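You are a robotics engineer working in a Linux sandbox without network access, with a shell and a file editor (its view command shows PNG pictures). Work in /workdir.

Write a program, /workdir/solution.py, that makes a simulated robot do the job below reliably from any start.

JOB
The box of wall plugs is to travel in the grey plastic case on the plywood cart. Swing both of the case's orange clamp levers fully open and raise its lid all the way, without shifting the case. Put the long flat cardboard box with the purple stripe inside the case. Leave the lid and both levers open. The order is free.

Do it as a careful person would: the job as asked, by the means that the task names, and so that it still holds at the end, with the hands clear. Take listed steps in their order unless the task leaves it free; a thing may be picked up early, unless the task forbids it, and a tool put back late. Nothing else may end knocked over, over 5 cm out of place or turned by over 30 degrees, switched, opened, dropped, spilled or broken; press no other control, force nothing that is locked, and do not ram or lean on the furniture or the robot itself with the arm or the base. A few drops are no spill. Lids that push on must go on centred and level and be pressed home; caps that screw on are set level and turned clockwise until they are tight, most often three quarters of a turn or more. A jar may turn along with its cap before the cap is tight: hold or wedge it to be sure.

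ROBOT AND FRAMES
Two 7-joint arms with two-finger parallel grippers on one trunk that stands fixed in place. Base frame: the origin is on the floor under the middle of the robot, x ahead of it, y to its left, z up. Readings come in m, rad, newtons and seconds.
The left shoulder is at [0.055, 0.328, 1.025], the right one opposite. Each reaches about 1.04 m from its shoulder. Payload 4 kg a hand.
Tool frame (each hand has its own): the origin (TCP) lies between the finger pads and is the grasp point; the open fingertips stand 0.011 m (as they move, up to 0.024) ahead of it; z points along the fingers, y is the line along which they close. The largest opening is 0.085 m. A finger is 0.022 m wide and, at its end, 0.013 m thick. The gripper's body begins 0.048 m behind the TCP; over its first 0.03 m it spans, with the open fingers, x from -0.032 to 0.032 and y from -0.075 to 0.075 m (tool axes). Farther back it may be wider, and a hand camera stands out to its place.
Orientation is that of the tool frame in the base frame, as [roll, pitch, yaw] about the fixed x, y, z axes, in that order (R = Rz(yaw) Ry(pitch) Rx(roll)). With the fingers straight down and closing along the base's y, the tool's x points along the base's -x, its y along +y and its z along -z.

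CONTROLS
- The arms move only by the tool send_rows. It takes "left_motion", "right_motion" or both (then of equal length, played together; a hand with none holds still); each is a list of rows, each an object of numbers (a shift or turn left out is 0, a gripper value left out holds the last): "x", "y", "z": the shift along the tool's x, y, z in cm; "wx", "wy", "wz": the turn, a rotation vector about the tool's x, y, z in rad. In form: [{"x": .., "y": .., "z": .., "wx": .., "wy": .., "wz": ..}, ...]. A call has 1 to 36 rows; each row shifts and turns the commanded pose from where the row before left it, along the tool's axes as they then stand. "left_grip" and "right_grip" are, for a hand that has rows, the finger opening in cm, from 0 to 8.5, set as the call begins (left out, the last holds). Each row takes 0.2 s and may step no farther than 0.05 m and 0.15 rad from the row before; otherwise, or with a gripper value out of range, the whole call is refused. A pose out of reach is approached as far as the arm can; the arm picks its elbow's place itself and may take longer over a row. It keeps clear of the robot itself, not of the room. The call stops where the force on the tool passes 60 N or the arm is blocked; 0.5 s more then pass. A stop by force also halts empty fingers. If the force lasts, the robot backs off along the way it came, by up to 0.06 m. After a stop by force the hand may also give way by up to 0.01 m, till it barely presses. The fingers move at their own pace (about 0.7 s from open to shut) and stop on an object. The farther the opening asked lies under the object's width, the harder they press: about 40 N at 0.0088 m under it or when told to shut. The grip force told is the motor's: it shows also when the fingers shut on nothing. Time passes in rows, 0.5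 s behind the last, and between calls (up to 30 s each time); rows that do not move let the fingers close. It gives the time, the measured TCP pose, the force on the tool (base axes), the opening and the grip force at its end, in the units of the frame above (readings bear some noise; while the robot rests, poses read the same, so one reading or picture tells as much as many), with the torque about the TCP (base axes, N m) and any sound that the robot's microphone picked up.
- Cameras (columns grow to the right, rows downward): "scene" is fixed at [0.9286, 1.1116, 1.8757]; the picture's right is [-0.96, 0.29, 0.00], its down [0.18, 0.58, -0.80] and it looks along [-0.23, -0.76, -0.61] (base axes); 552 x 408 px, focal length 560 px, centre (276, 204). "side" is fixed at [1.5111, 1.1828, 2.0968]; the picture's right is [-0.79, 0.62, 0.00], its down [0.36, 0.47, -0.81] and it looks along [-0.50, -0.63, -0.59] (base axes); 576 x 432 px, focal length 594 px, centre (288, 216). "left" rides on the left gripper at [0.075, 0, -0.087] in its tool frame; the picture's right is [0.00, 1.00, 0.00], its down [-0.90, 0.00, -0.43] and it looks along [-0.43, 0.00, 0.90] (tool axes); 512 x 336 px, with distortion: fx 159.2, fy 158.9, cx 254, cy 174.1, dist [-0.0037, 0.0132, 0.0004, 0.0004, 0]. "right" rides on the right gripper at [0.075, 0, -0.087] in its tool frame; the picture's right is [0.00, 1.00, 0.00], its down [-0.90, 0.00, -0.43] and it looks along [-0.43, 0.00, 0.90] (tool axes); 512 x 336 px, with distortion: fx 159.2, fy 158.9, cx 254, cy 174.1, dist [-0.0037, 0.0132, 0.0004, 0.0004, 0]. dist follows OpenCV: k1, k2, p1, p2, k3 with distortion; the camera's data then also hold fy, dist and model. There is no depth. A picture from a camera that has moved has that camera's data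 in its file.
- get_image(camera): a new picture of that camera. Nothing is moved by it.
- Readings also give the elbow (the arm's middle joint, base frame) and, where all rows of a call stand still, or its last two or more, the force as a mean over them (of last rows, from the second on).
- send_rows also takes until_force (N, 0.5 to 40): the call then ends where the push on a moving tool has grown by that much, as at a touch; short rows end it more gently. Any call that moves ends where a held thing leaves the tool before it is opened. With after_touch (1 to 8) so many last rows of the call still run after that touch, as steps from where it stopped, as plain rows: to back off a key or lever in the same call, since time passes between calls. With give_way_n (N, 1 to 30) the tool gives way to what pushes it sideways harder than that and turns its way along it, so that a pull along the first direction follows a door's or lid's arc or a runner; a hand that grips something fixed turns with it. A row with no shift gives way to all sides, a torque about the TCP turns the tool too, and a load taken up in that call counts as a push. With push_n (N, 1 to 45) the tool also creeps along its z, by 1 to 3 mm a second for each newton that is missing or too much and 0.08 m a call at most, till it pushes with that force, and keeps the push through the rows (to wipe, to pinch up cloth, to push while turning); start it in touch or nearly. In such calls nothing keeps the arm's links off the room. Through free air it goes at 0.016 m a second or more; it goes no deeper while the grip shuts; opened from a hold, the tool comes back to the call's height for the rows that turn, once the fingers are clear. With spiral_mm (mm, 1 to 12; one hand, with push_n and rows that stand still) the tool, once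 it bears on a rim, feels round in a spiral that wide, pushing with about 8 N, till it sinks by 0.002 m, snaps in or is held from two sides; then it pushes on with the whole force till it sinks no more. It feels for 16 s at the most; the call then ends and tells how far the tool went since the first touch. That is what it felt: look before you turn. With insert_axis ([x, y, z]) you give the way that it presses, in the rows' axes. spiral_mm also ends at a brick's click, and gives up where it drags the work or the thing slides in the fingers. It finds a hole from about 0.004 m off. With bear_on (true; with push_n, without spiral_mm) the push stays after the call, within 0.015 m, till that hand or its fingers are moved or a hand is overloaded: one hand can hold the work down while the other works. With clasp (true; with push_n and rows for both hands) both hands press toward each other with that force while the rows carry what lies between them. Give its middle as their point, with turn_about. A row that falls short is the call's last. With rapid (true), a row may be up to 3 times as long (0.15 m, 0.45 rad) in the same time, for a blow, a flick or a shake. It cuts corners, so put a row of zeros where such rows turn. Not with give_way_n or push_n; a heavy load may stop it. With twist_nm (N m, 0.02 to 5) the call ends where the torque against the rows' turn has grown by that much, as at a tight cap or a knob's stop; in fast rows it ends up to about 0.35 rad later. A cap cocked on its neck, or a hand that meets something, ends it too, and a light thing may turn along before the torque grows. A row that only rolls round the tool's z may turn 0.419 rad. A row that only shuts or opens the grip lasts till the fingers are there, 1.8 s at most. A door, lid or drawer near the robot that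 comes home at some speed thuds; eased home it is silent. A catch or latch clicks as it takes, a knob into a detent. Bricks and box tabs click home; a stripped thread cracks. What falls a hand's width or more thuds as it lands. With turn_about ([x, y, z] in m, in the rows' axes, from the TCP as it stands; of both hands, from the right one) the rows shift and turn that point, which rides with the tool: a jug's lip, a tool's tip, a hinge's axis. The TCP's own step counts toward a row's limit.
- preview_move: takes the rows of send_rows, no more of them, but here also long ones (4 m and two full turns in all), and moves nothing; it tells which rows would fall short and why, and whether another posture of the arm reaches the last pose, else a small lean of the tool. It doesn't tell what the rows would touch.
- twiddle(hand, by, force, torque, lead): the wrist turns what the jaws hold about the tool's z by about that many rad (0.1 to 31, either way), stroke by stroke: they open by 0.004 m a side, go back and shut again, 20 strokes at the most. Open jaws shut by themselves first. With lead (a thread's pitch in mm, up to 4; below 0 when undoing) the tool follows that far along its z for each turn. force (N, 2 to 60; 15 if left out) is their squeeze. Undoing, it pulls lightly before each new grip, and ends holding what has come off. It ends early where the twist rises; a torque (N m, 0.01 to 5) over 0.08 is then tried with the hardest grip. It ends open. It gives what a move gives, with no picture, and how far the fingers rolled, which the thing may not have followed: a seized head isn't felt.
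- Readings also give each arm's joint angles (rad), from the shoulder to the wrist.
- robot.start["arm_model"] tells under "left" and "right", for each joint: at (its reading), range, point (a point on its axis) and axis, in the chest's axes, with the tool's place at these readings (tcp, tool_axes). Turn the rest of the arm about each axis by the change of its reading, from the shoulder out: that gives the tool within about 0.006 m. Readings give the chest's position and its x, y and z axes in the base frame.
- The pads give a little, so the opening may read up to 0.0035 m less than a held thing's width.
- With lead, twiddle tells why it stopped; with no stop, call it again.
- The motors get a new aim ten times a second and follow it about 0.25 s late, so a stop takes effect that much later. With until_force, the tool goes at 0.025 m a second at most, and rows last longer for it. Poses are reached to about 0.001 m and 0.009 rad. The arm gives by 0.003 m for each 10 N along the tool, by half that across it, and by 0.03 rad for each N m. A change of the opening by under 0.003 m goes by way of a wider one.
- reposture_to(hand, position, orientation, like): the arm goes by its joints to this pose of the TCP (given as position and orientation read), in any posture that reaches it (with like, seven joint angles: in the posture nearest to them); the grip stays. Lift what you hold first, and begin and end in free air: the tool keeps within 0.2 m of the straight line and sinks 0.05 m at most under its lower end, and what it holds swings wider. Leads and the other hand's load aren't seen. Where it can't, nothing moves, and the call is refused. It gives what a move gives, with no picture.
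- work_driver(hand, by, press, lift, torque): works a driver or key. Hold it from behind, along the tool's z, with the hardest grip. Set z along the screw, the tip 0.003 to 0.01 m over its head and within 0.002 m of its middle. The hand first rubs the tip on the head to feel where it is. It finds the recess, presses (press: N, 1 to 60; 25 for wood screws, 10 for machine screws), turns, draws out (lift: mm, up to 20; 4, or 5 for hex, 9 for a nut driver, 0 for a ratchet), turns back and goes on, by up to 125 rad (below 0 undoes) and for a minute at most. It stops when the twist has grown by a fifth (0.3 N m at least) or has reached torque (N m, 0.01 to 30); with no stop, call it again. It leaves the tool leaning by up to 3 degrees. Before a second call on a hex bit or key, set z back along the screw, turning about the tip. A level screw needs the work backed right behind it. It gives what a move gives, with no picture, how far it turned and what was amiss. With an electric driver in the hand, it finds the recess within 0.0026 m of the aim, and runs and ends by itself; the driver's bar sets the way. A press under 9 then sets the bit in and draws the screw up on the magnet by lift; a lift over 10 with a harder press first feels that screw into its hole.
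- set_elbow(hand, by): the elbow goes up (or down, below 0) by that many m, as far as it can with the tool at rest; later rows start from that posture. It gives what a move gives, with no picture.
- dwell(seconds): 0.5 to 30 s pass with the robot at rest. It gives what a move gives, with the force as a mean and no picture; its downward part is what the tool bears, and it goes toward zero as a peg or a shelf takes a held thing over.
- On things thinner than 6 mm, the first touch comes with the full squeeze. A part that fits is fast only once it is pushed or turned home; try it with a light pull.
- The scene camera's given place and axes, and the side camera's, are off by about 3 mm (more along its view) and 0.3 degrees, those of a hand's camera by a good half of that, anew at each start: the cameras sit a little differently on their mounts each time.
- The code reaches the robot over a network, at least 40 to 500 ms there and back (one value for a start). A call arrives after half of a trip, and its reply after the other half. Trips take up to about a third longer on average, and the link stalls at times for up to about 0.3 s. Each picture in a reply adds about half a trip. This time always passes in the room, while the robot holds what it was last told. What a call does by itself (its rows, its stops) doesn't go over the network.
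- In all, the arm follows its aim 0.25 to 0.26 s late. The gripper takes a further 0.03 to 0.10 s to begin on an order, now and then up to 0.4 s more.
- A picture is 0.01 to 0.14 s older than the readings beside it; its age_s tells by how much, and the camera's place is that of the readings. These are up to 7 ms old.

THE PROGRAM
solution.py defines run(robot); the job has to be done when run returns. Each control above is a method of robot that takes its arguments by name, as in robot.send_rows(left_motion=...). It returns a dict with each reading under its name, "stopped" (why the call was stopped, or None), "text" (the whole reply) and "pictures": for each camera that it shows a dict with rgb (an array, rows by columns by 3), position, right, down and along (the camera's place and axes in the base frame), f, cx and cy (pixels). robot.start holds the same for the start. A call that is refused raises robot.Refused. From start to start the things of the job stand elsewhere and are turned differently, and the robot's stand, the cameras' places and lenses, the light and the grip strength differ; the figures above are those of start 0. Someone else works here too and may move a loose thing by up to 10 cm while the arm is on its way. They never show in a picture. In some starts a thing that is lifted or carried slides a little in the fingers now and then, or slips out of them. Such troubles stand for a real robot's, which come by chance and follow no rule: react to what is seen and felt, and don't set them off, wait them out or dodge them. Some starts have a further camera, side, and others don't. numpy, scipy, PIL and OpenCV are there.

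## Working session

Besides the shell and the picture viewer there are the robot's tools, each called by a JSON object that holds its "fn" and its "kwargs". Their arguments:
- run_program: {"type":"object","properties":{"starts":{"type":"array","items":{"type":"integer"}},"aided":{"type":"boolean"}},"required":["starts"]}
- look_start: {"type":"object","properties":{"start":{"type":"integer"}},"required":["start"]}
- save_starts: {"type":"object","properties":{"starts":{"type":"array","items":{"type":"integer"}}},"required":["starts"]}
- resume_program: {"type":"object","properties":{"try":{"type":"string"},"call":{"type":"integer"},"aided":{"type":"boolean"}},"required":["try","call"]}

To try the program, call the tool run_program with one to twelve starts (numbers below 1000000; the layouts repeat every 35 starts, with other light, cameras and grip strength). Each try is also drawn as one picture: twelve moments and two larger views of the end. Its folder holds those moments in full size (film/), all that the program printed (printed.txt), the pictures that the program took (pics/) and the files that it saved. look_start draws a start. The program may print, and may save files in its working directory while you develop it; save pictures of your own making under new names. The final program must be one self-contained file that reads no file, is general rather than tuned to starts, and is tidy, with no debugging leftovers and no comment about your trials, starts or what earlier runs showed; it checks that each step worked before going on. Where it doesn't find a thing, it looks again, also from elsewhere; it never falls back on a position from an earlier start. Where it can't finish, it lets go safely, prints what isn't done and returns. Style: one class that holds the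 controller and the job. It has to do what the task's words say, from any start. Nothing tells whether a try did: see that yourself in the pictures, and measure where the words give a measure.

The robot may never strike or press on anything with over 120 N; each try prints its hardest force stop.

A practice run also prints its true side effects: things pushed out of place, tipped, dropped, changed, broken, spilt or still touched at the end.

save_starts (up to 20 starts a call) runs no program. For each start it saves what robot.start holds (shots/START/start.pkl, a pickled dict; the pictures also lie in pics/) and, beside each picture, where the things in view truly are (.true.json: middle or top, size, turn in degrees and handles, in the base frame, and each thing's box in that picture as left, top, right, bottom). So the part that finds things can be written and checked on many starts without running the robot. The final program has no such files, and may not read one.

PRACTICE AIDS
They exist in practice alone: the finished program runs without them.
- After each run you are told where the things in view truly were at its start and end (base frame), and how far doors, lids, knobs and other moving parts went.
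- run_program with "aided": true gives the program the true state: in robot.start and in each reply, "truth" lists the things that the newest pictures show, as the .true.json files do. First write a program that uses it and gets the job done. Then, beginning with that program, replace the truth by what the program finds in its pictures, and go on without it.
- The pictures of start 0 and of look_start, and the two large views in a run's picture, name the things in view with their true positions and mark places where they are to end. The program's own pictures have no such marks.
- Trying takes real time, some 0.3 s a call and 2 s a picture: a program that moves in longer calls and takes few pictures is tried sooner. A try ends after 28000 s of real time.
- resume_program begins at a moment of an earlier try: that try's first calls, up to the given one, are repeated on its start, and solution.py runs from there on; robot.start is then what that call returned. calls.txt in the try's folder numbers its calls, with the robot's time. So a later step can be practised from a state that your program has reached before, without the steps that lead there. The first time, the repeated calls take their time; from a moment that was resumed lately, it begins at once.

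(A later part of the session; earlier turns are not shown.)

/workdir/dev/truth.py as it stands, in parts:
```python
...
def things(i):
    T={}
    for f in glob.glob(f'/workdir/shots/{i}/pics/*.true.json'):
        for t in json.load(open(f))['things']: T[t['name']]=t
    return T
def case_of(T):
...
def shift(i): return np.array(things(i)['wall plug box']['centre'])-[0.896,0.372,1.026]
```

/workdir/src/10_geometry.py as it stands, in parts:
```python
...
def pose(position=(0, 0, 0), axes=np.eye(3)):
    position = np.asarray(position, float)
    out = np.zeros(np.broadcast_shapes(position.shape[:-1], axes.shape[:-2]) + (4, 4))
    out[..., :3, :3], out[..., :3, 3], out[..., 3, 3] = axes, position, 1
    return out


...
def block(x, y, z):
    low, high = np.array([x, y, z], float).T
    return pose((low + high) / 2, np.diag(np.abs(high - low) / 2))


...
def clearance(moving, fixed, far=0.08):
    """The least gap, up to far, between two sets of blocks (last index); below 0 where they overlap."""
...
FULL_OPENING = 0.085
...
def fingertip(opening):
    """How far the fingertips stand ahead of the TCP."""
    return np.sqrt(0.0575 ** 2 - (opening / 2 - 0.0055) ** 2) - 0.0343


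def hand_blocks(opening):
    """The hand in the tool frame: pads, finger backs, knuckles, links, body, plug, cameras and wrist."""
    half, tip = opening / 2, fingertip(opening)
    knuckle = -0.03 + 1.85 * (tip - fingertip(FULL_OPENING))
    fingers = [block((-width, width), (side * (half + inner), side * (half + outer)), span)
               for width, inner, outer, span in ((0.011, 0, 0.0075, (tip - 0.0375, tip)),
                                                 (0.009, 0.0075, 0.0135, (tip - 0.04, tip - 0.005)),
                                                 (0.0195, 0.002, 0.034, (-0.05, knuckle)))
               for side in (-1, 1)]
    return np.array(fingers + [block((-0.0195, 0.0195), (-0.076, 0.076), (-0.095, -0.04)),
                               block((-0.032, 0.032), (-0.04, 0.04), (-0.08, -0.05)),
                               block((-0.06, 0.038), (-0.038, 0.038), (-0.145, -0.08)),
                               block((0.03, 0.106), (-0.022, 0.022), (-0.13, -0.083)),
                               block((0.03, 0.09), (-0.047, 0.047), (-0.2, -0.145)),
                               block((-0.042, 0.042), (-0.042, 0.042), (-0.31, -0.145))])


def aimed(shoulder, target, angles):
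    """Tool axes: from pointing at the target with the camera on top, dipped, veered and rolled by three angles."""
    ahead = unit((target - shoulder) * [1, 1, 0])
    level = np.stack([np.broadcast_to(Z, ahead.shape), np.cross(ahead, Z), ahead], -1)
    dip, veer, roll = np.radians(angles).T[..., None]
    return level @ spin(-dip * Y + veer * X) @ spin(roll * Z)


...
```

```bash
cd /workdir; cat dev/plan1.py; cat dev/kin.py; cat dev/base.py; cat dev/truth.py; cat dev/ov.py; nproc; free -g
```

```text
exec(open('/workdir/src/10_geometry.py').read()); exec(open('/workdir/dev/truth.py').read())
import time,sys
np.set_printoptions(suppress=True,precision=3,linewidth=200)
SH={'left':np.array([0.06,0.335,1.025]),'right':np.array([0.06,-0.335,1.025])}
def caseframe(i):
    x,y,a=case_of(things(i)); return pose([x,y,0.88],spin(a*Z))
def clutter(i):
    s=pose(shift(i)); S=s@pose([1.038,-0.212,0],spin(np.radians(-36)*Z))
    L=[S@block((-0.042,0.052),(-0.03,0.15),(0.88,0.9)),S@block((-0.04,0.048),(0.0,0.105),(0.9,1.0)),S@block((-0.034,0.044),(0.006,0.116),(1.0,1.055))]
    for a in (0,30,60): L.append(s@pose([0.694,0.281,0],spin(np.radians(a)*Z))@block((-.059,.059),(-.016,.016),(0.88,1.085))); L.append(L[-1]@pose(axes=np.eye(3))); L[-1]=s@pose([0.694,0.281,0],spin(np.radians(a+90)*Z))@block((-.059,.059),(-.016,.016),(0.88,1.085))
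    L.append(s@pose([0.59,0.286,0],spin(np.radians(-139)*Z))@block((-.165,.165),(-.145,.145),(0.88,0.98)))
    L.append(s@pose([0.559,0.345,0],spin(np.radians(-139)*Z))@block((-.13,.13),(-.08,.08),(0.88,0.995)))
    L.append(s@pose([0.896,0.36,0],spin(np.radians(-5)*Z))@block((-.085,.085),(-.08,.08),(0.88,1.005)))
    return np.array(L)
HS=hand_blocks(0.0)
def lever_paths(axes,index):
    n=len(axes); tips=pose(axes=axes)[:,None]@HS[:FINGERS]
    corners=place(tips,CUBE).reshape(n,-1,3)
    def extreme(way):
        h=corners@way; w=np.exp((h-h.max(-1,keepdims=True))/0.0015)
        return (corners*w[...,None]).sum(1)/w.sum(1)[:,None],h.max(-1)
    low,depth=extreme(-Z)
    top=PIVOTS[index]+0.0525*Z
    start=top+0.001*X-low; start[:,2]=top[2]+depth
    out,_=travel(pose(start+0.05*X)[:,None]@tips,(pose(0.0025*X)@LID)[None],-X)
    start[:,0]+=np.maximum(0.05-out,0)
    held=np.clip(start[:,0]+low[:,0]-top[0],-0.005,0.005)
    drag=np.arange(0,41,10.)
    F=lever_frame(index,drag)
    pt=place(F,np.stack([held,0*held,0*held+0.0525],-1)).swapaxes(0,1)
    p=start[:,None]+pt-pt[:,:1]+0.02*Z
    d,nrm=travel(pose(p)[:,:,None]@tips[:,None],(F@LEVER)[:,None],-Z)
    p=p-np.minimum(d,0.05)[...,None]*Z
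    push=np.array([38,48,58,68,78.]); G=lever_frame(index,push); q=[];nn=[]
    for g in G:
        way=g[:3,0]; lead,_=extreme(unit(way-0.6*g[:3,2]))
        a=place(g,np.array([[-0.025,0,0.044]]))-lead
        d,n2=travel(pose(a)[:,None]@tips,(g@LEVER)[None],way); q.append(a+np.minimum(d,0.05)[:,None]*way); nn.append(np.abs(n2@way))
    return pose(p,axes[:,None]),pose(np.stack(q,1),axes[:,None]),np.abs(nrm[:,0,2]),np.min(nn,0)
def lever_eval(C,h,index,par):
    Ci=np.linalg.inv(C); sh=place(Ci,SH[h][None])[0]
    axes=aimed(sh,PIVOTS[index],par)
    drag,push,flat,square=lever_paths(axes,index)
    path=np.concatenate([drag[:,[0,-1]],push[:,[0,2,4]]],1)
    spare,links=arm_shape(sh,np.concatenate([path,pose(0.04*Z)@path[:,:1]],1))
    hand=path[:,:,None]@HS
    fixed=np.array([BODY,LID,TAB,lever_frame(1-index,0.)@LEVER])
    tipgap=clearance(hand[:,2:,:FINGERS],fixed,0.02).min(1)
    gap=clearance(hand[:,:,FINGERS:],fixed,0.02).min(1)
    own=clearance(hand[:,:,FINGERS:],(lever_frame(index,np.array([0,40,38,58,78.]))@LEVER)[:,None],0.02).min(1)
    room=clearance(np.concatenate([hand,links[:,:-1]],2)[:,[1,4]],surroundings(),0.02).min(1)
    return dict(spare=spare.min(1),tip=tipgap,gap=np.minimum(gap,own),room=room,flat=flat,square=square),path,links
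def lever_score(m):
    return merit(m['spare'],0.04)+merit(m['tip'],0.006)+merit(m['gap'],0.012)+np.minimum(m['room']-0.01,0)*30+merit(m['flat']-0.9,0.1)+merit(m['square']-0.7,0.3)
if __name__=='__main__':
  for i in [int(a) for a in sys.argv[1:]] or range(35):
    C=caseframe(i); 
    for index in(0,1):
        t=time.time(); res=[]
        for h in SH:
            par,val=search(lambda p:lever_score(lever_eval(C,h,index,p)[0]),[20,-50,-120],[95,50,120],400); res.append((val,h,par))
        val,h,par=max(res,key=lambda a:a[0])
        m,path,links=lever_eval(C,h,index,par[None])
        real=clearance(C@np.concatenate([path[0][:,None]@HS,links[0,:-1]],1),clutter(i)).min()
        print(i,round(np.degrees(np.arctan2(C[1,0],C[0,0]))),index,h,np.round([r[0] for r in res],1),np.round(par),{k:round(float(v[0]),3) for k,v in m.items()},'real %.3f'%real,'%.1fs'%(time.time()-t))
def rodr(a,t):
    x,y,z=a; c,s=np.cos(t),np.sin(t); C=1-c
    return np.array([[c+x*x*C,x*y*C-z*s,x*z*C+y*s],[y*x*C+z*s,c+y*y*C,y*z*C-x*s],[z*x*C-y*s,z*y*C+x*s,c+z*z*C]])
class Arm:
    def __init__(s,start,h):
        m=start['arm_model'][h]; C=np.array(start['chest axes']).T; o=np.array(start['chest position'])
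        s.at=np.array(m['at']); s.ax=np.array([C@unit(a) for a in m['axis']]); s.pt=np.array(m['point'])@C.T+o
        s.lo,s.hi=np.array(m['range']).T; s.tcp=C@m['tcp']+o; s.R=C@np.array(m['tool_axes']).T
    def fk(s,q):
        R=np.eye(3); t=np.zeros(3); A=[];P=[]
        for i in range(7):
            A.append(R@s.ax[i]); P.append(R@s.pt[i]+t)
            Ri=rodr(s.ax[i],q[i]-s.at[i]); t=t+R@(s.pt[i]-Ri@s.pt[i]); R=R@Ri
        return R@s.tcp+t,R@s.R,np.array(A),np.array(P)
    def ik(s,p,R,q,it=60,margin=0.05):
        q=np.array(q,float)
        for k in range(it):
            p1,R1,A,P=s.fk(q)
            e=np.r_[p-p1,0.3*Rot.from_matrix(R@R1.T).as_rotvec()]
            if np.linalg.norm(e)<2e-4: return q
            J=np.vstack([np.cross(A,p1-P).T,0.3*A.T])
            dq=J.T@np.linalg.solve(J@J.T+(1e-4+0.02*(e@e))*np.eye(6),e)
            q=np.clip(q+dq/max(1,np.abs(dq).max()/0.5),s.lo+margin,s.hi-margin)
        return None
    def best(s,p,R,n=30,seed=0):
        rng=np.random.default_rng(seed); out=[]
        for k in range(n):
            q=s.ik(p,R,rng.uniform(s.lo,s.hi)*0.8)
            if q is None: continue
            P=s.fk(q)[3]
            out.append((min(np.minimum(q-s.lo,s.hi-q)[[0,2,4,6]].min(),1.0)+3*P[3][2],q))
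        out.sort(key=lambda a:-a[0])
        return out[0][1] if out else None
import numpy as np, pickle, time
np.set_printoptions(suppress=True,linewidth=200)
from scipy.spatial.transform import Rotation as Rot

def unit(v):
    v=np.asarray(v,float); return v/np.linalg.norm(v)
def frame(z,y):
    z=unit(z); y=np.asarray(y,float); y=unit(y-z*(y@z)); return np.column_stack([np.cross(y,z),y,z])
UP=np.array([0,0,1.])
class B:
    def __init__(s,robot):
        s.r=robot; s.last=robot.start; s.n=0; s.truth={}; s.note(robot.start); s.cmd={h:s.pose(h) for h in('left','right')}
    def note(s,res):
        if 'left_position' in res: s.last=res
        tr=res.get('truth')
        if tr:
            if isinstance(tr,dict): tr=tr.get('things',tr)
            for t in tr: s.truth[t['name']]=t
        return res
    def pose(s,h):
        return np.array(s.last[h+'_position']),Rot.from_euler('xyz',s.last[h+'_orientation']).as_matrix()
    def rows(s,p,R,way,step=0.04,ang=0.13):
        rows=[]
        for p1,R1 in way:
            rv=Rot.from_matrix(R.T@R1).as_rotvec()
            n=max(1,int(np.ceil(max(np.linalg.norm(p1-p)/step,np.linalg.norm(rv)/ang))))
            d=(p1-p)/n; dR=Rot.from_rotvec(rv/n).as_matrix()
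            for i in range(n):
                l=R.T@d*100
                rows.append(dict(x=l[0],y=l[1],z=l[2],wx=rv[0]/n,wy=rv[1]/n,wz=rv[2]/n)); R=R@dR
            p=p1
        return [{k:float(v) for k,v in r.items()} for r in rows]
    def go(s,h,way,grip=None,step=0.04,ang=0.13,**kw):
        p,R=s.cmd[h]; rows=s.rows(p,R,way,step,ang)+[{}]*kw.pop('still',0)
        for i in range(0,len(rows),36):
            a={h+'_motion':rows[i:i+36]}
            if grip is not None: a[h+'_grip']=grip
            res=s.note(s.r.send_rows(**a,**kw))
            if res['stopped']: break
        p,R=s.pose(h)
        s.cmd[h]=way[-1] if not res['stopped'] else (p,way[-1][1] if Rot.from_matrix(R.T@way[-1][1]).magnitude()<0.02 else R)
        snd=[l for l in res['text'].split('\n') if not l.startswith(('t:','left','right','chest'))]
        print('go t',res['t'],'at',np.round(s.L(p)*1000,1),'err',np.round(s.Rc.T@(p-way[-1][0])*1000,1),'%.3f'%Rot.from_matrix(R.T@way[-1][1]).magnitude(),'F',np.round(s.Rc.T@res[h+'_force'],1),'gap',res[h+'_finger_gap'],s.st(),[a[:70] for a in snd] or '')
        return res
    def rep(s,h,p,R,like=None):
        kw={} if like is None else dict(like=[float(a) for a in like])
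        a=dict(hand=h,position=[float(a) for a in p],orientation=[float(a) for a in Rot.from_matrix(R).as_euler('xyz')])
        try: res=s.note(s.r.reposture_to(**a,**kw))
        except s.r.Refused as e:
            print('refused',e,like); res=s.note(s.r.reposture_to(**a))
        s.cmd[h]=(p,R)
        print('rep',h,res['t'],res[h+'_position'],res[h+'_joint angles'],res['stopped'])
        return res
    def pic(s,cam,name=None):
        res=s.note(s.r.get_image(camera=cam))
        if name: pickle.dump(res,open(name+'.pkl','wb'))
        return res['pictures'][cam]
    def case(s):
        l=s.truth['wiring case lid']; a=s.truth['wiring case first catch']; b=s.truth['wiring case second catch']
        v=unit(np.array(b['pivot'])-a['pivot']); u=np.array([v[1],-v[0],0.])
        m=(np.array(b['pivot'])+a['pivot'])/2
        if u@(m-l['pivot'])<0: u=-u
        v=np.cross(UP,u)
        c=(m-0.137*u+np.array(l['pivot'])+0.134*u)/2; c[2]=0
        s.c,s.u,s.v=c,u,v
        s.Rc=np.column_stack([u,v,UP])
    def W(s,*p): return s.c+s.Rc@np.array(p,float)
    def L(s,p): return s.Rc.T@(np.asarray(p)-s.c)
    def st(s):
        return [s.truth[k]['now'] for k in('wiring case first catch','wiring case second catch','wiring case lid')],s.truth['wiring case second catch']['pivot'][:2]
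import pickle, json, glob, numpy as np
def start(i): return pickle.load(open(f'/workdir/shots/{i}/start.pkl','rb'))
def things(i):
    T={}
    for f in glob.glob(f'/workdir/shots/{i}/pics/*.true.json'):
        for t in json.load(open(f))['things']: T[t['name']]=t
    return T
def case_of(T):
    l=T['wiring case lid']; a=T['wiring case first catch']; b=T['wiring case second catch']
    v=np.array(b['pivot'])-a['pivot']; v/=np.linalg.norm(v); u=np.array([v[1],-v[0],0.])
    m=(np.array(b['pivot'])+a['pivot'])/2
    if u@(m-l['pivot'])<0: u=-u
    d=m-l['pivot']; yaw=(0.216**2*np.arctan2(u[1],u[0])+0.271**2*(np.arctan2(u[1],u[0])+np.arcsin(np.cross(u,d/np.linalg.norm(d[:2]))[2])))/(0.216**2+0.271**2)
    u=np.array([np.cos(yaw),np.sin(yaw),0])
    c=(2*(m-0.137*u)+np.array(l['pivot'])+0.134*u)/3
    return np.array([c[0],c[1],yaw])
def shift(i): return np.array(things(i)['wall plug box']['centre'])-[0.896,0.372,1.026]
import numpy as np, cv2, pickle, json
def project(pic,P):
    d=np.asarray(P,float)-pic['position']; z=d@pic['along']; x=(d@pic['right'])/z; y=(d@pic['down'])/z
    if 'dist' in pic:
        k1,k2,p1,p2,k3=pic['dist']; r2=x*x+y*y; g=1+k1*r2+k2*r2*r2+k3*r2**3
        x,y=x*g+2*p1*x*y+p2*(r2+2*x*x), y*g+p1*(r2+2*y*y)+2*p2*x*y
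    return np.stack([pic['cx']+pic['f']*x,pic['cy']+pic.get('fy',pic['f'])*y],-1)
def load(f):
    j=json.load(open(f[:-4]+'.json')); j={k:(np.array(v) if isinstance(v,list) else v) for k,v in j.items()}
    j['rgb']=cv2.imread(f)[:,:,::-1].copy(); return j
def boxedges(lo,hi):
    import itertools
    C=[np.array(c) for c in itertools.product(*zip(lo,hi))]
    return [(a,b) for i,a in enumerate(C) for b in C[i+1:] if (a!=b).sum()==1]
def draw(pic,edges,W,crop,S,col=(0,255,0),im=None):
    if im is None:
        im=cv2.resize(pic['rgb'][crop[1]:crop[3],crop[0]:crop[2],::-1],None,fx=S,fy=S,interpolation=cv2.INTER_CUBIC)
        im=(255*(im/255.)**0.7).astype(np.uint8)
    for a,b in edges:
        P=np.array([W(a+(b-a)*t) for t in np.linspace(0,1,12)]); P=P[(P-pic['position'])@pic['along']>0.01]
        if len(P)<2: continue
        q=(project(pic,P)-crop[:2]+0.5)*S-0.5
        cv2.polylines(im,[np.round(q*16).astype(np.int32)],False,col,1,cv2.LINE_AA,4)
    return im
2
               total        used        free      shared  buff/cache   available
Mem:               3           0           3           0           0           3
Swap:              0           0           0
```

```bash
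cd /workdir; cat dev/e4.py; echo ------; cat dev/e5.py; echo -----; cat dev/pm.py; cat shots/3/pics/000_scene.true.json 2>/dev/null | head -120; ls shots/3 shots/3/pics
```

```text
def boxpts(lo,hi,d=0.001):
    g=[np.linspace(a,b,max(2,int(round((b-a)/d))+1)) for a,b in zip(lo,hi)]
    P=np.stack(np.meshgrid(*g,indexing='ij'),-1).reshape(-1,3)
    return P[((P==lo)|(P==hi)).any(1)]
def run(robot):
    b=B(robot); b.case()
    h='right'; A=Arm(robot.start,h)
    R=frame(-UP,-b.v if frame(-UP,-b.v)[:,0]@b.u>0 else b.v)
    p=b.W(0.1,-0.05,1.1)
    b.rep(h,p,R,A.ik(p,R,b.last['right_joint angles']))
    for v in(-0.108,0.108):
        b.go(h,[(b.W(0.144,v,1.02),R)],grip=0)
        b.go(h,[(b.W(0.144,v,1.007),R)],step=0.004)
        def pt(t,d):
            t=np.radians(t); return b.W(0.137+0.051*np.sin(t)-0.005*np.cos(t)+0.012,v,0.935+0.051*np.cos(t)+0.005*np.sin(t)+0.023-d)
        b.go(h,[(pt(t,0.003 if t<25 else 0.002),R) for t in range(5,41,5)])
        def p2(t):
            t=np.radians(t); return b.W(0.137+0.044*np.sin(t)-0.005*np.cos(t)-0.011,v,0.935+0.044*np.cos(t)+0.005*np.sin(t)+0.023)
        b.go(h,[(b.cmd[h][0]+UP*0.008,R),(p2(36)+UP*0.012,R)])
        b.go(h,[(p2(t),R) for t in range(40,76,5)])
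        b.go(h,[(p2(80),R)],still=2)
        b.go(h,[(p2(83),R)],still=2)
        b.go(h,[(b.W(0.18,v,1.04),R)])
    b.go(h,[(b.W(0.22,0,1.1),R)],grip=8.5)
    F=np.vstack([boxpts((-.011,.0425,-.0275),(.011,.05,.0099)),boxpts((-.008,.05,-.0275),(.008,.056,.0047))])
    H=np.array([-0.134,0,0.977])
    def pose(phi,pitch,c=0.003,drop=0):
        t=np.radians(pitch); Rl=frame([-np.cos(t),0,-np.sin(t)],[0,0,-1])
        L=rodr([0,-1,0],np.radians(phi)); P=F@(L.T@Rl).T
        du=0.13+c-P[:,0].min(); m=P[:,0]+du<0.144; dz=0.977-P[m,2].max()-drop
        return b.W(*(H+L@(np.array([du,0,dz])-H))),b.Rc@Rl
    p,R=pose(0,20,0.04,0.006)
    b.rep(h,p+UP*0.05,R,A.best(p+UP*0.05,R))
    b.go(h,[(p,R)]); b.go(h,[pose(0,20,0.003,0.006)],step=0.01)
    pit=lambda f:max(0,20-f/3)-max(0,f-85)*-1
    last=0
    for f in (30,45,60,70,80,86,90,94,98,102,105):
        b.go(h,[pose(a,pit(a)) for a in np.linspace(last,f,max(2,int((f-last)/3)+1))[1:]],still=3); last=f
        b.go(h,[pose(f-3,pit(f))],still=4)
    b.go(h,[(b.cmd[h][0]+b.u*0.15,b.cmd[h][1])])
    b.pic('scene'); b.pic('side'); b.pic(h)
------
MODEL=pickle.load(open('/workdir/shots/3/start.pkl','rb'))
def boxpts(lo,hi,d=0.001):
    g=[np.linspace(a,b,max(2,int(round((b-a)/d))+1)) for a,b in zip(lo,hi)]
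    P=np.stack(np.meshgrid(*g,indexing='ij'),-1).reshape(-1,3)
    return P[((P==lo)|(P==hi)).any(1)]
def run(robot):
    b=B(robot); b.case(); print(list(robot.start))
    h='right'; A=Arm(MODEL,h)
    F=np.vstack([boxpts((-.011,.0425,-.0275),(.011,.05,.0099)),boxpts((-.008,.05,-.0275),(.008,.056,.0047))])
    H=np.array([-0.134,0,0.977])
    def pose(phi,pitch,c=0.003,drop=0):
        t=np.radians(pitch); Rl=frame([-np.cos(t),0,-np.sin(t)],[0,0,-1])
        L=rodr([0,-1,0],np.radians(phi)); P=F@(L.T@Rl).T
        du=0.13+c-P[:,0].min(); m=P[:,0]+du-c+0.003<0.144; dz=0.977-P[m,2].max()-drop
        return b.W(*(H+L@(np.array([du,0,dz])-H))),b.Rc@Rl
    p,R=pose(0,20,0.04,0.006)
    b.rep(h,p+UP*0.05,R,A.best(p+UP*0.05,R))
    b.go(h,[(p,R)]); b.go(h,[pose(0,20,0.003,0.006)],step=0.01)
    pit=lambda f:max(0,20-f/3)-max(0,f-85)*-1
    last=0
    for f in (30,45,60,70,80,86,90,94,98,102,105):
        b.go(h,[pose(a,pit(a)) for a in np.linspace(last,f,max(2,int((f-last)/3)+1))[1:]],still=3); last=f
        b.go(h,[pose(f-3,pit(f))],still=4)
    b.go(h,[(b.cmd[h][0]+b.u*0.15,b.cmd[h][1])])
    b.pic('scene'); b.pic('side'); b.pic(h)
-----
import sys,cv2,numpy as np
out=sys.argv[1]; cols=int(sys.argv[2]); sc=float(sys.argv[3]); ims=[]
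for f in sys.argv[4:]:
    im=cv2.imread(f); im=cv2.resize(im,(int(512*sc),int(512*sc*im.shape[0]/im.shape[1])),interpolation=cv2.INTER_CUBIC)
    cv2.putText(im,f.split('/')[-1][:-4],(5,18),0,0.55,(0,255,255),2); ims.append(im)
H=max(i.shape[0] for i in ims); ims=[np.pad(i,((0,H-i.shape[0]),(0,0),(0,0))) for i in ims]
while len(ims)%cols: ims.append(ims[0]*0)
cv2.imwrite(out,np.vstack([np.hstack(ims[k:k+cols]) for k in range(0,len(ims),cols)]))
{"time_s": 0.0, "things": [{"name": "wiring case first catch", "centre": [0.526, -0.13, 0.959], "handles": [[0.525, -0.131, 0.979]], "moves": "turns", "axis": [0.71, -0.71, 0.0], "pivot": [0.526, -0.13, 0.935], "now": 0.0, "shut_open": [0.0, 80.0], "box": [278, 313, 297, 329]}, {"name": "wiring case second catch", "centre": [0.679, -0.283, 0.959], "handles": [[0.678, -0.284, 0.979]], "moves": "turns", "axis": [0.71, -0.71, 0.0], "pivot": [0.679, -0.283, 0.935], "now": 0.0, "shut_open": [0.0, 80.0], "box": [383, 344, 407, 361]}, {"name": "wiring case lid", "centre": [0.699, -0.109, 0.978], "handles": [[0.601, -0.208, 0.981]], "moves": "turns", "axis": [-0.71, 0.71, 0.0], "pivot": [0.794, -0.015, 0.977], "now": -0.0, "shut_open": [0.0, 105.0], "box": [255, 198, 451, 357]}, {"name": "wall plug box", "centre": [0.896, 0.372, 1.026], "size": [0.175, 0.05, 0.042], "yaw": 175.0, "tilt": 0, "foot_top_z": [1.005, 1.047], "box": [284, 54, 355, 98]}, {"name": "cover cap bag", "centre": [0.559, 0.345, 0.974], "corners": [[0.696, 0.367, 0.99], [0.602, 0.478, 0.983], [0.419, 0.321, 0.976], [0.516, 0.214, 0.991]], "top_z": 0.994, "box": [154, 103, 242, 189]}, {"name": "hinge pack", "centre": [0.546, 0.338, 0.921], "size": [0.27, 0.13, 0.075], "yaw": -139.0, "tilt": 0, "foot_top_z": [0.884, 0.959], "box": [152, 108, 244, 215]}, {"name": "fittings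 carton", "centre": [0.59, 0.286, 0.929], "size": [0.33, 0.29, 0.098], "yaw": -139.0, "tilt": 0, "foot_top_z": [0.88, 0.978], "box": [140, 94, 306, 252]}, {"name": "lid", "centre": [0.694, 0.281, 1.08], "size": [0.122, 0.122, 0.01], "yaw": -135.0, "tilt": 0, "foot_top_z": [1.075, 1.085], "box": [238, 93, 292, 135]}, {"name": "shelf pin bag", "centre": [0.578, 0.189, 0.901], "corners": [[0.652, 0.186, 0.885], [0.585, 0.261, 0.911], [0.502, 0.187, 0.914], [0.573, 0.112, 0.911]], "top_z": 0.915, "box": [214, 186, 269, 229]}, {"name": "hand wipe tub", "centre": [0.694, 0.281, 0.982], "size": [0.114, 0.114, 0.197], "yaw": -135.0, "tilt": 0, "foot_top_z": [0.884, 1.081], "box": [241, 123, 290, 181]}, {"name": "spirit level", "centre": [0.612, 0.619, 0.914], "size": [0.68, 0.028, 0.068], "yaw": -132.0, "tilt": 0, "foot_top_z": [0.88, 0.948], "box": [132, 0, 225, 188]}]}shots/3:
pics
start.pkl

shots/3/pics:
000_left.json
000_left.png
000_left.true.json
000_right.json
000_right.png
000_right.true.json
000_scene.json
000_scene.png
000_scene.true.json
000_side.json
000_side.png
000_side.true.json
```

View /workdir/start0/pics/000_scene.png

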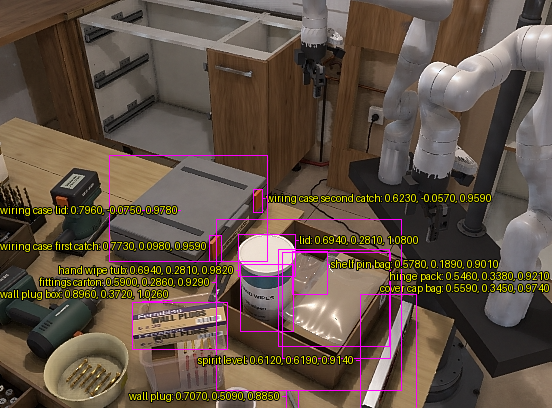

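```bash
cd /workdir; ls view; python dev/pm.py view/m.png 3 1.0 shots/25/pics/000_scene.png shots/27/pics/000_scene.png shots/28/pics/000_scene.png shots/25/pics/000_side.png shots/27/pics/000_side.png shots/28/pics/000_side.png; python - <<'E'
exec(open('/workdir/dev/truth.py').read())
for i in range(35):
    x,y,a=case_of(things(i)); b=things(i)['wall plug box']
    print(i,round(x,3),round(y,3),round(np.degrees(a)),np.round(shift(i),3),b['yaw'])
E
```

```text
a.png
m1.png
m2.png
m3.png
z.png
0 0.797 -0.075 136 [0. 0. 0.] 175.0
1 0.675 -0.089 -125 [-0.036  0.035  0.   ] 175.0
2 0.752 -0.067 -41 [0.    0.071 0.   ] 175.0
3 0.699 -0.11 -135 [0. 0. 0.] 175.0
4 0.725 -0.054 -138 [0.    0.071 0.   ] 175.0
5 0.726 -0.162 43 [0. 0. 0.] 175.0
6 0.85 -0.057 142 [0.035 0.035 0.   ] 175.0
7 0.745 -0.148 -144 [ 0.035 -0.035  0.   ] 175.0
8 0.765 -0.135 -41 [0. 0. 0.] 175.0
9 0.716 -0.099 44 [0. 0. 0.] 175.0
10 0.792 -0.145 135 [0. 0. 0.] 175.0
11 0.852 -0.043 138 [0.035 0.035 0.   ] 175.0
12 0.731 -0.068 -45 [-0.036  0.035  0.   ] 175.0
13 0.732 -0.087 -51 [-0.036  0.035  0.   ] 175.0
14 0.685 -0.129 -139 [0. 0. 0.] 175.0
15 0.725 -0.065 -135 [0.    0.071 0.   ] 175.0
16 0.741 -0.179 49 [ 0.035 -0.035  0.   ] 175.0
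17 0.759 -0.119 -47 [0. 0. 0.] 175.0
18 0.775 -0.208 -133 [0. 0. 0.] 175.0
19 0.721 -0.15 -135 [0. 0. 0.] 175.0
20 0.778 -0.181 139 [ 0.035 -0.035  0.   ] 175.0
21 0.787 -0.143 -136 [ 0.035 -0.035  0.   ] 175.0
22 0.792 -0.013 -43 [-0.036  0.035  0.   ] 175.0
23 0.86 -0.24 -134 [0.035 0.035 0.   ] 175.0
24 0.784 -0.042 134 [-0.036  0.035  0.   ] 175.0
25 0.794 -0.124 -44 [0. 0. 0.] 175.0
26 0.785 -0.102 -50 [0. 0. 0.] 175.0
27 0.777 -0.218 41 [0. 0. 0.] 175.0
28 0.79 -0.128 -49 [0. 0. 0.] 175.0
29 0.732 -0.184 -135 [0. 0. 0.] 175.0
30 0.699 -0.154 47 [0. 0. 0.] 175.0
31 0.848 -0.211 -136 [0.035 0.035 0.   ] 175.0
32 0.787 -0.153 38 [0.035 0.035 0.   ] 175.0
33 0.799 -0.102 128 [0. 0. 0.] 175.0
34 0.797 -0.11 142 [0. 0. 0.] 175.0
```

View /workdir/view/m.png

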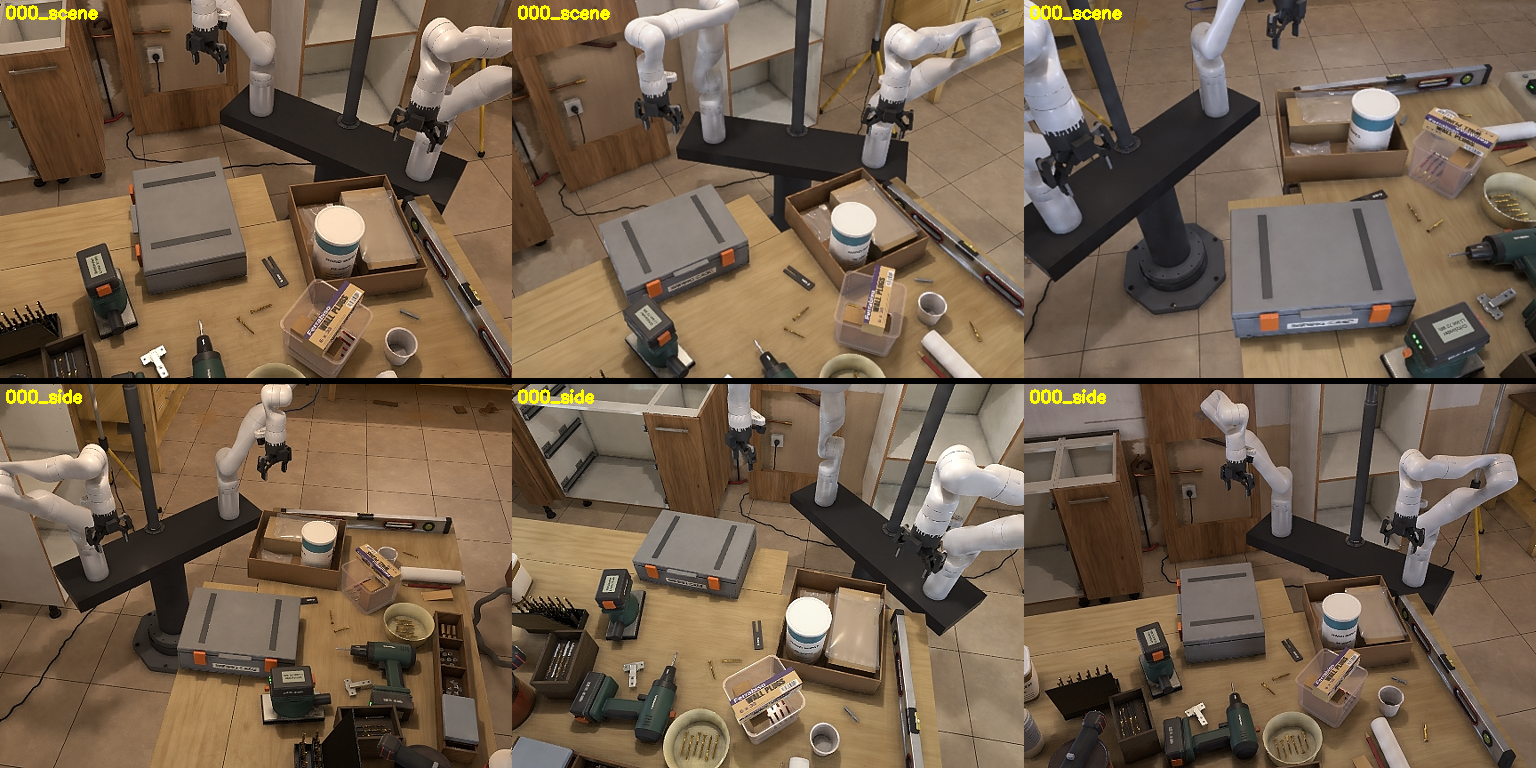

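```bash
cd /workdir; python - <<'E'
import re
s=open('src/10_geometry.py').read()
old=s[s.index("def hand_blocks"):s.index("def aimed")]
new='''def hand_blocks(opening):
    """The hand in the tool frame: pads, finger backs, knuckles, links, body, plug, cameras and wrist."""
    half, tip = opening / 2, fingertip(opening)
    knuckle = -0.03 + 1.85 * (tip - fingertip(FULL_OPENING))
    fingers = [block((-width, width), (side * (half + inner), side * (half + outer)), span)
               for width, inner, outer, span in ((0.011, 0, 0.0075, (tip - 0.0375, tip)),
                                                 (0.009, 0.0075, 0.0135, (tip - 0.04, tip - 0.005)),
                                                 (0.0135, 0.002, 0.034, (-0.05, knuckle)),
                                                 (0.0195, -half / 2, 0.018, (-0.05, tip - 0.036)))
               for side in (-1, 1)]
    return np.array(fingers + [block((-0.0135, 0.0135), (-0.076, 0.076), (-0.095, -0.04)),
                               block((-0.032, 0.032), (-0.04, 0.04), (-0.08, -0.048)),
                               block((-0.06, 0.038), (-0.038, 0.038), (-0.145, -0.08)),
                               block((0.03, 0.106), (-0.022, 0.022), (-0.13, -0.083)),
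                               block((0.03, 0.09), (-0.047, 0.047), (-0.2, -0.145)),
                               block((-0.042, 0.042), (-0.042, 0.042), (-0.31, -0.145))])


'''
s=s.replace(old,new)
open('src/10_geometry.py','w').write(s)
s=open('dev/plan1.py').read()
s=s.replace("room=clearance(np.concatenate([hand,links[:,:-1]],2)[:,[1,4]]","room=clearance(np.concatenate([hand,links[:,:-1,1:]],2)[:,[1,4]]")
s=s.replace("pose(0.04*Z)@path[:,:1]","pose(0.015*Z)@path[:,1:2]").replace("[38,48,58,68,78.]","[38,48,58,68,77.]").replace("38,58,78.","38,58,77.").replace("[[-0.025,0,0.044]]","[[-0.025,0,0.046]]")
open('dev/plan1.py','w').write(s)
E
python dev/plan1.py
```

```text
0 136 0 right [-2.3 -1.9] [ 50.  21. -44.] {'spare': 0.039, 'tip': 0.012, 'gap': 0.01, 'room': -0.051, 'flat': 1.0, 'square': 0.982} real 0.020 1.4s
0 136 1 right [-2.1 -0.8] [ 79.  43. 100.] {'spare': 0.033, 'tip': 0.015, 'gap': 0.008, 'room': -0.01, 'flat': 1.0, 'square': 0.906} real 0.072 1.5s
1 -125 0 left [-0.9 -0.9] [ 70. -42.  46.] {'spare': 0.053, 'tip': 0.016, 'gap': 0.01, 'room': -0.017, 'flat': 1.0, 'square': 0.938} real 0.080 1.5s
1 -125 1 right [-1.9 -1.2] [ 74. -50.  68.] {'spare': 0.037, 'tip': 0.013, 'gap': 0.01, 'room': -0.027, 'flat': 1.0, 'square': 0.962} real 0.080 1.3s
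2 -41 0 right [-13.9  -0.9] [ 62. -28.  26.] {'spare': 0.04, 'tip': 0.016, 'gap': 0.009, 'room': -0.016, 'flat': 1.0, 'square': 0.942} real 0.080 1.1s
2 -41 1 right [-22.2  -3.6] [44.  8. 16.] {'spare': 0.0, 'tip': 0.01, 'gap': 0.0, 'room': -0.046, 'flat': 1.0, 'square': 0.999} real 0.028 1.2s
3 -135 0 left [-0.8 -1.1] [  74.  -37. -118.] {'spare': 0.042, 'tip': 0.015, 'gap': 0.01, 'room': -0.011, 'flat': 1.0, 'square': 0.905} real 0.080 1.2s
3 -135 1 right [-2.  -1.3] [ 76. -50.  74.] {'spare': 0.037, 'tip': 0.013, 'gap': 0.01, 'room': -0.03, 'flat': 1.0, 'square': 0.959} real 0.080 1.1s
4 -138 0 left [-0.7 -1.5] [  78.  -40. -107.] {'spare': 0.04, 'tip': 0.015, 'gap': 0.01, 'room': -0.01, 'flat': 1.0, 'square': 0.903} real 0.080 1.1s
4 -138 1 right [-1.9 -1.6] [ 72. -49.  77.] {'spare': 0.034, 'tip': 0.013, 'gap': 0.01, 'room': -0.04, 'flat': 1.0, 'square': 0.957} real 0.080 1.3s
5 43 0 right [-10.9  -1.9] [49. -1. -0.] {'spare': 0.014, 'tip': 0.01, 'gap': 0.001, 'room': -0.011, 'flat': 1.0, 'square': 0.994} real 0.076 1.4s
5 43 1 right [-1.  -0.9] [55.  4. -3.] {'spare': 0.056, 'tip': 0.014, 'gap': 0.007, 'room': -0.013, 'flat': 1.0, 'square': 0.958} real 0.080 1.1s
6 142 0 right [-2.7 -2.2] [ 46.  16. -50.] {'spare': 0.032, 'tip': 0.011, 'gap': 0.01, 'room': -0.06, 'flat': 1.0, 'square': 0.975} real 0.034 1.1s
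6 142 1 right [-2.3 -1.2] [ 68.  44. -57.] {'spare': 0.036, 'tip': 0.013, 'gap': 0.01, 'room': -0.027, 'flat': 1.0, 'square': 0.961} real 0.080 1.0s
7 -144 0 left [-1.  -1.4] [ 65. -40.  45.] {'spare': 0.04, 'tip': 0.013, 'gap': 0.009, 'room': -0.022, 'flat': 1.0, 'square': 0.965} real 0.080 1.1s
7 -144 1 right [-2.4 -1.5] [ 73. -50.  76.] {'spare': 0.032, 'tip': 0.013, 'gap': 0.01, 'room': -0.036, 'flat': 1.0, 'square': 0.959} real 0.080 1.5s
8 -41 0 right [-27.4  -0.9] [ 60. -26.  23.] {'spare': 0.044, 'tip': 0.016, 'gap': 0.008, 'room': -0.014, 'flat': 1.0, 'square': 0.948} real 0.080 1.6s
8 -41 1 right [-32.8  -3.7] [46. -1.  7.] {'spare': -0.001, 'tip': 0.008, 'gap': -0.0, 'room': -0.035, 'flat': 0.993, 'square': 0.942} real 0.017 1.6s
9 44 0 right [-4.1 -2.2] [49. -2. -0.] {'spare': 0.006, 'tip': 0.01, 'gap': 0.001, 'room': -0.01, 'flat': 1.0, 'square': 0.992} real 0.080 1.5s
9 44 1 right [-0.9 -0.9] [56.  7. -6.] {'spare': 0.033, 'tip': 0.015, 'gap': 0.007, 'room': -0.012, 'flat': 1.0, 'square': 0.955} real 0.036 1.5s
10 135 0 right [-2.6 -1.7] [ 54.  29. -48.] {'spare': 0.03, 'tip': 0.013, 'gap': 0.009, 'room': -0.041, 'flat': 1.0, 'square': 0.973} real 0.080 1.6s
10 135 1 right [-2.3 -0.7] [85. 43. 97.] {'spare': 0.038, 'tip': 0.015, 'gap': 0.011, 'room': -0.011, 'flat': 1.0, 'square': 0.905} real 0.080 1.5s
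11 138 0 right [-2.6 -2.3] [ 43.  11. -49.] {'spare': 0.034, 'tip': 0.011, 'gap': 0.009, 'room': -0.064, 'flat': 1.0, 'square': 0.971} real 0.023 1.1s
11 138 1 right [-2.2 -1.1] [ 65.  43. -53.] {'spare': 0.038, 'tip': 0.013, 'gap': 0.009, 'room': -0.025, 'flat': 1.0, 'square': 0.965} real 0.080 1.0s
12 -45 0 right [-8.  -0.9] [ 62. -32.  28.] {'spare': 0.062, 'tip': 0.016, 'gap': 0.008, 'room': -0.014, 'flat': 1.0, 'square': 0.948} real 0.080 1.2s
12 -45 1 right [-18.4  -2.5] [48.  1. 19.] {'spare': 0.01, 'tip': 0.011, 'gap': 0.005, 'room': -0.04, 'flat': 1.0, 'square': 0.993} real 0.029 1.2s
13 -51 0 right [-7.7 -0.9] [ 65. -36.  35.] {'spare': 0.06, 'tip': 0.016, 'gap': 0.008, 'room': -0.015, 'flat': 1.0, 'square': 0.946} real 0.080 1.2s
13 -51 1 right [-21.7  -2. ] [49. -2. 22.] {'spare': 0.018, 'tip': 0.012, 'gap': 0.006, 'room': -0.039, 'flat': 1.0, 'square': 0.989} real 0.023 1.2s
14 -139 0 left [-0.8 -1.2] [  76.  -37. -111.] {'spare': 0.04, 'tip': 0.014, 'gap': 0.01, 'room': -0.011, 'flat': 1.0, 'square': 0.896} real 0.080 1.1s
14 -139 1 right [-1.9 -1.2] [ 82. -50.  78.] {'spare': 0.035, 'tip': 0.013, 'gap': 0.009, 'room': -0.027, 'flat': 1.0, 'square': 0.957} real 0.080 1.3s
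15 -135 0 left [-0.7 -1.4] [  77.  -38. -110.] {'spare': 0.036, 'tip': 0.014, 'gap': 0.011, 'room': -0.01, 'flat': 1.0, 'square': 0.898} real 0.080 1.1s
15 -135 1 right [-1.9 -1.5] [ 70. -50.  74.] {'spare': 0.034, 'tip': 0.013, 'gap': 0.01, 'room': -0.039, 'flat': 1.0, 'square': 0.958} real 0.080 1.1s
16 49 0 right [-9.1 -2.3] [48. -1. -8.] {'spare': 0.005, 'tip': 0.011, 'gap': 0.001, 'room': -0.013, 'flat': 1.0, 'square': 0.991} real 0.080 1.3s
16 49 1 right [-1.  -0.9] [57.  7. -6.] {'spare': 0.055, 'tip': 0.014, 'gap': 0.008, 'room': -0.016, 'flat': 1.0, 'square': 0.951} real 0.046 1.2s
17 -47 0 right [-20.8  -0.9] [ 62. -32.  29.] {'spare': 0.048, 'tip': 0.016, 'gap': 0.007, 'room': -0.013, 'flat': 1.0, 'square': 0.95} real 0.080 1.2s
17 -47 1 right [-31.  -3.] [47.  3. 17.] {'spare': 0.0, 'tip': 0.011, 'gap': 0.004, 'room': -0.042, 'flat': 1.0, 'square': 0.996} real 0.027 1.2s
18 -133 0 right [-1.3 -1. ] [ 89. -45. -72.] {'spare': 0.04, 'tip': 0.014, 'gap': 0.009, 'room': -0.018, 'flat': 1.0, 'square': 0.892} real 0.080 1.2s
18 -133 1 right [-8.9 -1.5] [ 63. -44.  61.] {'spare': 0.034, 'tip': 0.013, 'gap': 0.009, 'room': -0.037, 'flat': 1.0, 'square': 0.968} real 0.080 1.2s
19 -135 0 left [-0.9 -1. ] [  69.  -33. -118.] {'spare': 0.037, 'tip': 0.014, 'gap': 0.009, 'room': -0.015, 'flat': 1.0, 'square': 0.899} real 0.080 1.0s
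19 -135 1 right [-2.5 -1.3] [ 72. -50.  69.] {'spare': 0.034, 'tip': 0.013, 'gap': 0.009, 'room': -0.03, 'flat': 1.0, 'square': 0.966} real 0.080 1.1s
20 139 0 right [-2.6 -1.6] [ 57.  33. -52.] {'spare': 0.041, 'tip': 0.013, 'gap': 0.01, 'room': -0.041, 'flat': 1.0, 'square': 0.967} real 0.049 1.1s
20 139 1 right [-2.4 -0.7] [89. 43. 88.] {'spare': 0.037, 'tip': 0.015, 'gap': 0.011, 'room': -0.011, 'flat': 1.0, 'square': 0.903} real 0.080 1.2s
21 -136 0 left [-1.1 -1.3] [ 61. -34.  40.] {'spare': 0.035, 'tip': 0.013, 'gap': 0.009, 'room': -0.024, 'flat': 1.0, 'square': 0.968} real 0.080 1.1s
21 -136 1 right [-3.2 -1.7] [ 61. -44.  66.] {'spare': 0.039, 'tip': 0.013, 'gap': 0.011, 'room': -0.046, 'flat': 1.0, 'square': 0.966} real 0.080 1.5s
22 -43 0 right [-12.2  -0.9] [ 57. -21.  17.] {'spare': 0.039, 'tip': 0.013, 'gap': 0.007, 'room': -0.016, 'flat': 1.0, 'square': 0.964} real 0.080 1.6s
22 -43 1 right [-26.1 -14.5] [43.  9. 17.] {'spare': -0.043, 'tip': 0.009, 'gap': 0.0, 'room': -0.052, 'flat': 1.0, 'square': 1.0} real -0.019 1.7s
23 -134 0 right [-1.9 -1.3] [ 75. -50.  73.] {'spare': 0.031, 'tip': 0.013, 'gap': 0.009, 'room': -0.031, 'flat': 1.0, 'square': 0.962} real 0.080 1.5s
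23 -134 1 right [-25.5  -2. ] [ 54. -33.  60.] {'spare': 0.033, 'tip': 0.012, 'gap': 0.013, 'room': -0.054, 'flat': 1.0, 'square': 0.964} real 0.080 1.5s
24 134 0 right [-2.1 -1.9] [ 50.  16. -45.] {'spare': 0.038, 'tip': 0.012, 'gap': 0.012, 'room': -0.053, 'flat': 1.0, 'square': 0.972} real 0.036 1.3s
24 134 1 right [-1.9 -0.8] [ 78.  41. 105.] {'spare': 0.036, 'tip': 0.015, 'gap': 0.01, 'room': -0.012, 'flat': 1.0, 'square': 0.902} real 0.080 1.5s
25 -44 0 right [-29.6  -0.9] [ 58. -22.  20.] {'spare': 0.043, 'tip': 0.014, 'gap': 0.008, 'room': -0.015, 'flat': 1.0, 'square': 0.954} real 0.080 1.8s
25 -44 1 right [-38.3  -9.9] [44.  9. 15.] {'spare': -0.024, 'tip': 0.01, 'gap': -0.0, 'room': -0.047, 'flat': 1.0, 'square': 1.0} real -0.005 1.7s
26 -50 0 right [-21.1  -0.9] [ 61. -31.  28.] {'spare': 0.036, 'tip': 0.015, 'gap': 0.007, 'room': -0.014, 'flat': 1.0, 'square': 0.952} real 0.080 1.6s
26 -50 1 right [-34.9  -5. ] [42.  8. 17.] {'spare': -0.002, 'tip': 0.009, 'gap': -0.001, 'room': -0.051, 'flat': 1.0, 'square': 1.0} real 0.009 1.7s
27 41 0 right [-28.5  -6.2] [45. -0. -2.] {'spare': -0.002, 'tip': 0.008, 'gap': -0.004, 'room': -0.01, 'flat': 0.998, 'square': 0.999} real 0.009 1.8s
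27 41 1 right [-1.7 -1. ] [54.  6. -4.] {'spare': 0.035, 'tip': 0.014, 'gap': 0.006, 'room': -0.012, 'flat': 1.0, 'square': 0.964} real 0.080 1.6s
28 -49 0 right [-26.7  -0.9] [ 61. -27.  25.] {'spare': 0.037, 'tip': 0.015, 'gap': 0.009, 'room': -0.016, 'flat': 1.0, 'square': 0.945} real 0.080 1.5s
28 -49 1 right [-38.8  -6.1] [43.  9. 14.] {'spare': -0.009, 'tip': 0.009, 'gap': 0.0, 'room': -0.052, 'flat': 1.0, 'square': 1.0} real 0.001 1.7s
29 -135 0 right [-1. -1.] [ 94. -43. -63.] {'spare': 0.036, 'tip': 0.014, 'gap': 0.01, 'room': -0.017, 'flat': 1.0, 'square': 0.895} real 0.080 1.4s
29 -135 1 right [-3.2 -1.3] [ 69. -50.  66.] {'spare': 0.036, 'tip': 0.013, 'gap': 0.009, 'room': -0.031, 'flat': 1.0, 'square': 0.968} real 0.080 1.6s
30 47 0 right [-3.6 -1.4] [50.  2. -4.] {'spare': 0.026, 'tip': 0.011, 'gap': 0.003, 'room': -0.012, 'flat': 1.0, 'square': 0.986} real 0.080 1.6s
30 47 1 right [-0.9 -0.9] [57. 10. -9.] {'spare': 0.071, 'tip': 0.015, 'gap': 0.007, 'room': -0.014, 'flat': 1.0, 'square': 0.95} real 0.060 1.5s
31 -136 0 right [-1.7 -1.4] [ 75. -50.  79.] {'spare': 0.035, 'tip': 0.013, 'gap': 0.01, 'room': -0.035, 'flat': 1.0, 'square': 0.954} real 0.080 1.4s
31 -136 1 right [-15.3  -1.9] [ 55. -37.  62.] {'spare': 0.033, 'tip': 0.012, 'gap': 0.013, 'room': -0.052, 'flat': 1.0, 'square': 0.967} real 0.080 1.6s
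32 38 0 right [-28.9 -10.4] [41.  2. -1.] {'spare': -0.005, 'tip': 0.007, 'gap': -0.008, 'room': -0.009, 'flat': 1.0, 'square': 1.0} real 0.038 1.8s
32 38 1 left [-1.5 -1.7] [ 53.  10. -31.] {'spare': 0.023, 'tip': 0.014, 'gap': 0.008, 'room': -0.031, 'flat': 1.0, 'square': 0.954} real 0.080 1.6s
33 128 0 right [-2.3 -1.9] [ 51.  17. -44.] {'spare': 0.03, 'tip': 0.012, 'gap': 0.011, 'room': -0.05, 'flat': 1.0, 'square': 0.972} real 0.047 1.5s
33 128 1 right [-2.1 -0.8] [ 80.  40. 103.] {'spare': 0.035, 'tip': 0.014, 'gap': 0.011, 'room': -0.011, 'flat': 1.0, 'square': 0.895} real 0.080 1.4s
34 142 0 right [-2.4 -1.8] [ 54.  28. -50.] {'spare': 0.032, 'tip': 0.013, 'gap': 0.011, 'room': -0.047, 'flat': 1.0, 'square': 0.97} real 0.050 1.3s
34 142 1 right [-2.3 -0.9] [83. 43. 89.] {'spare': 0.036, 'tip': 0.014, 'gap': 0.008, 'room': -0.011, 'flat': 1.0, 'square': 0.897} real 0.080 1.3s
```

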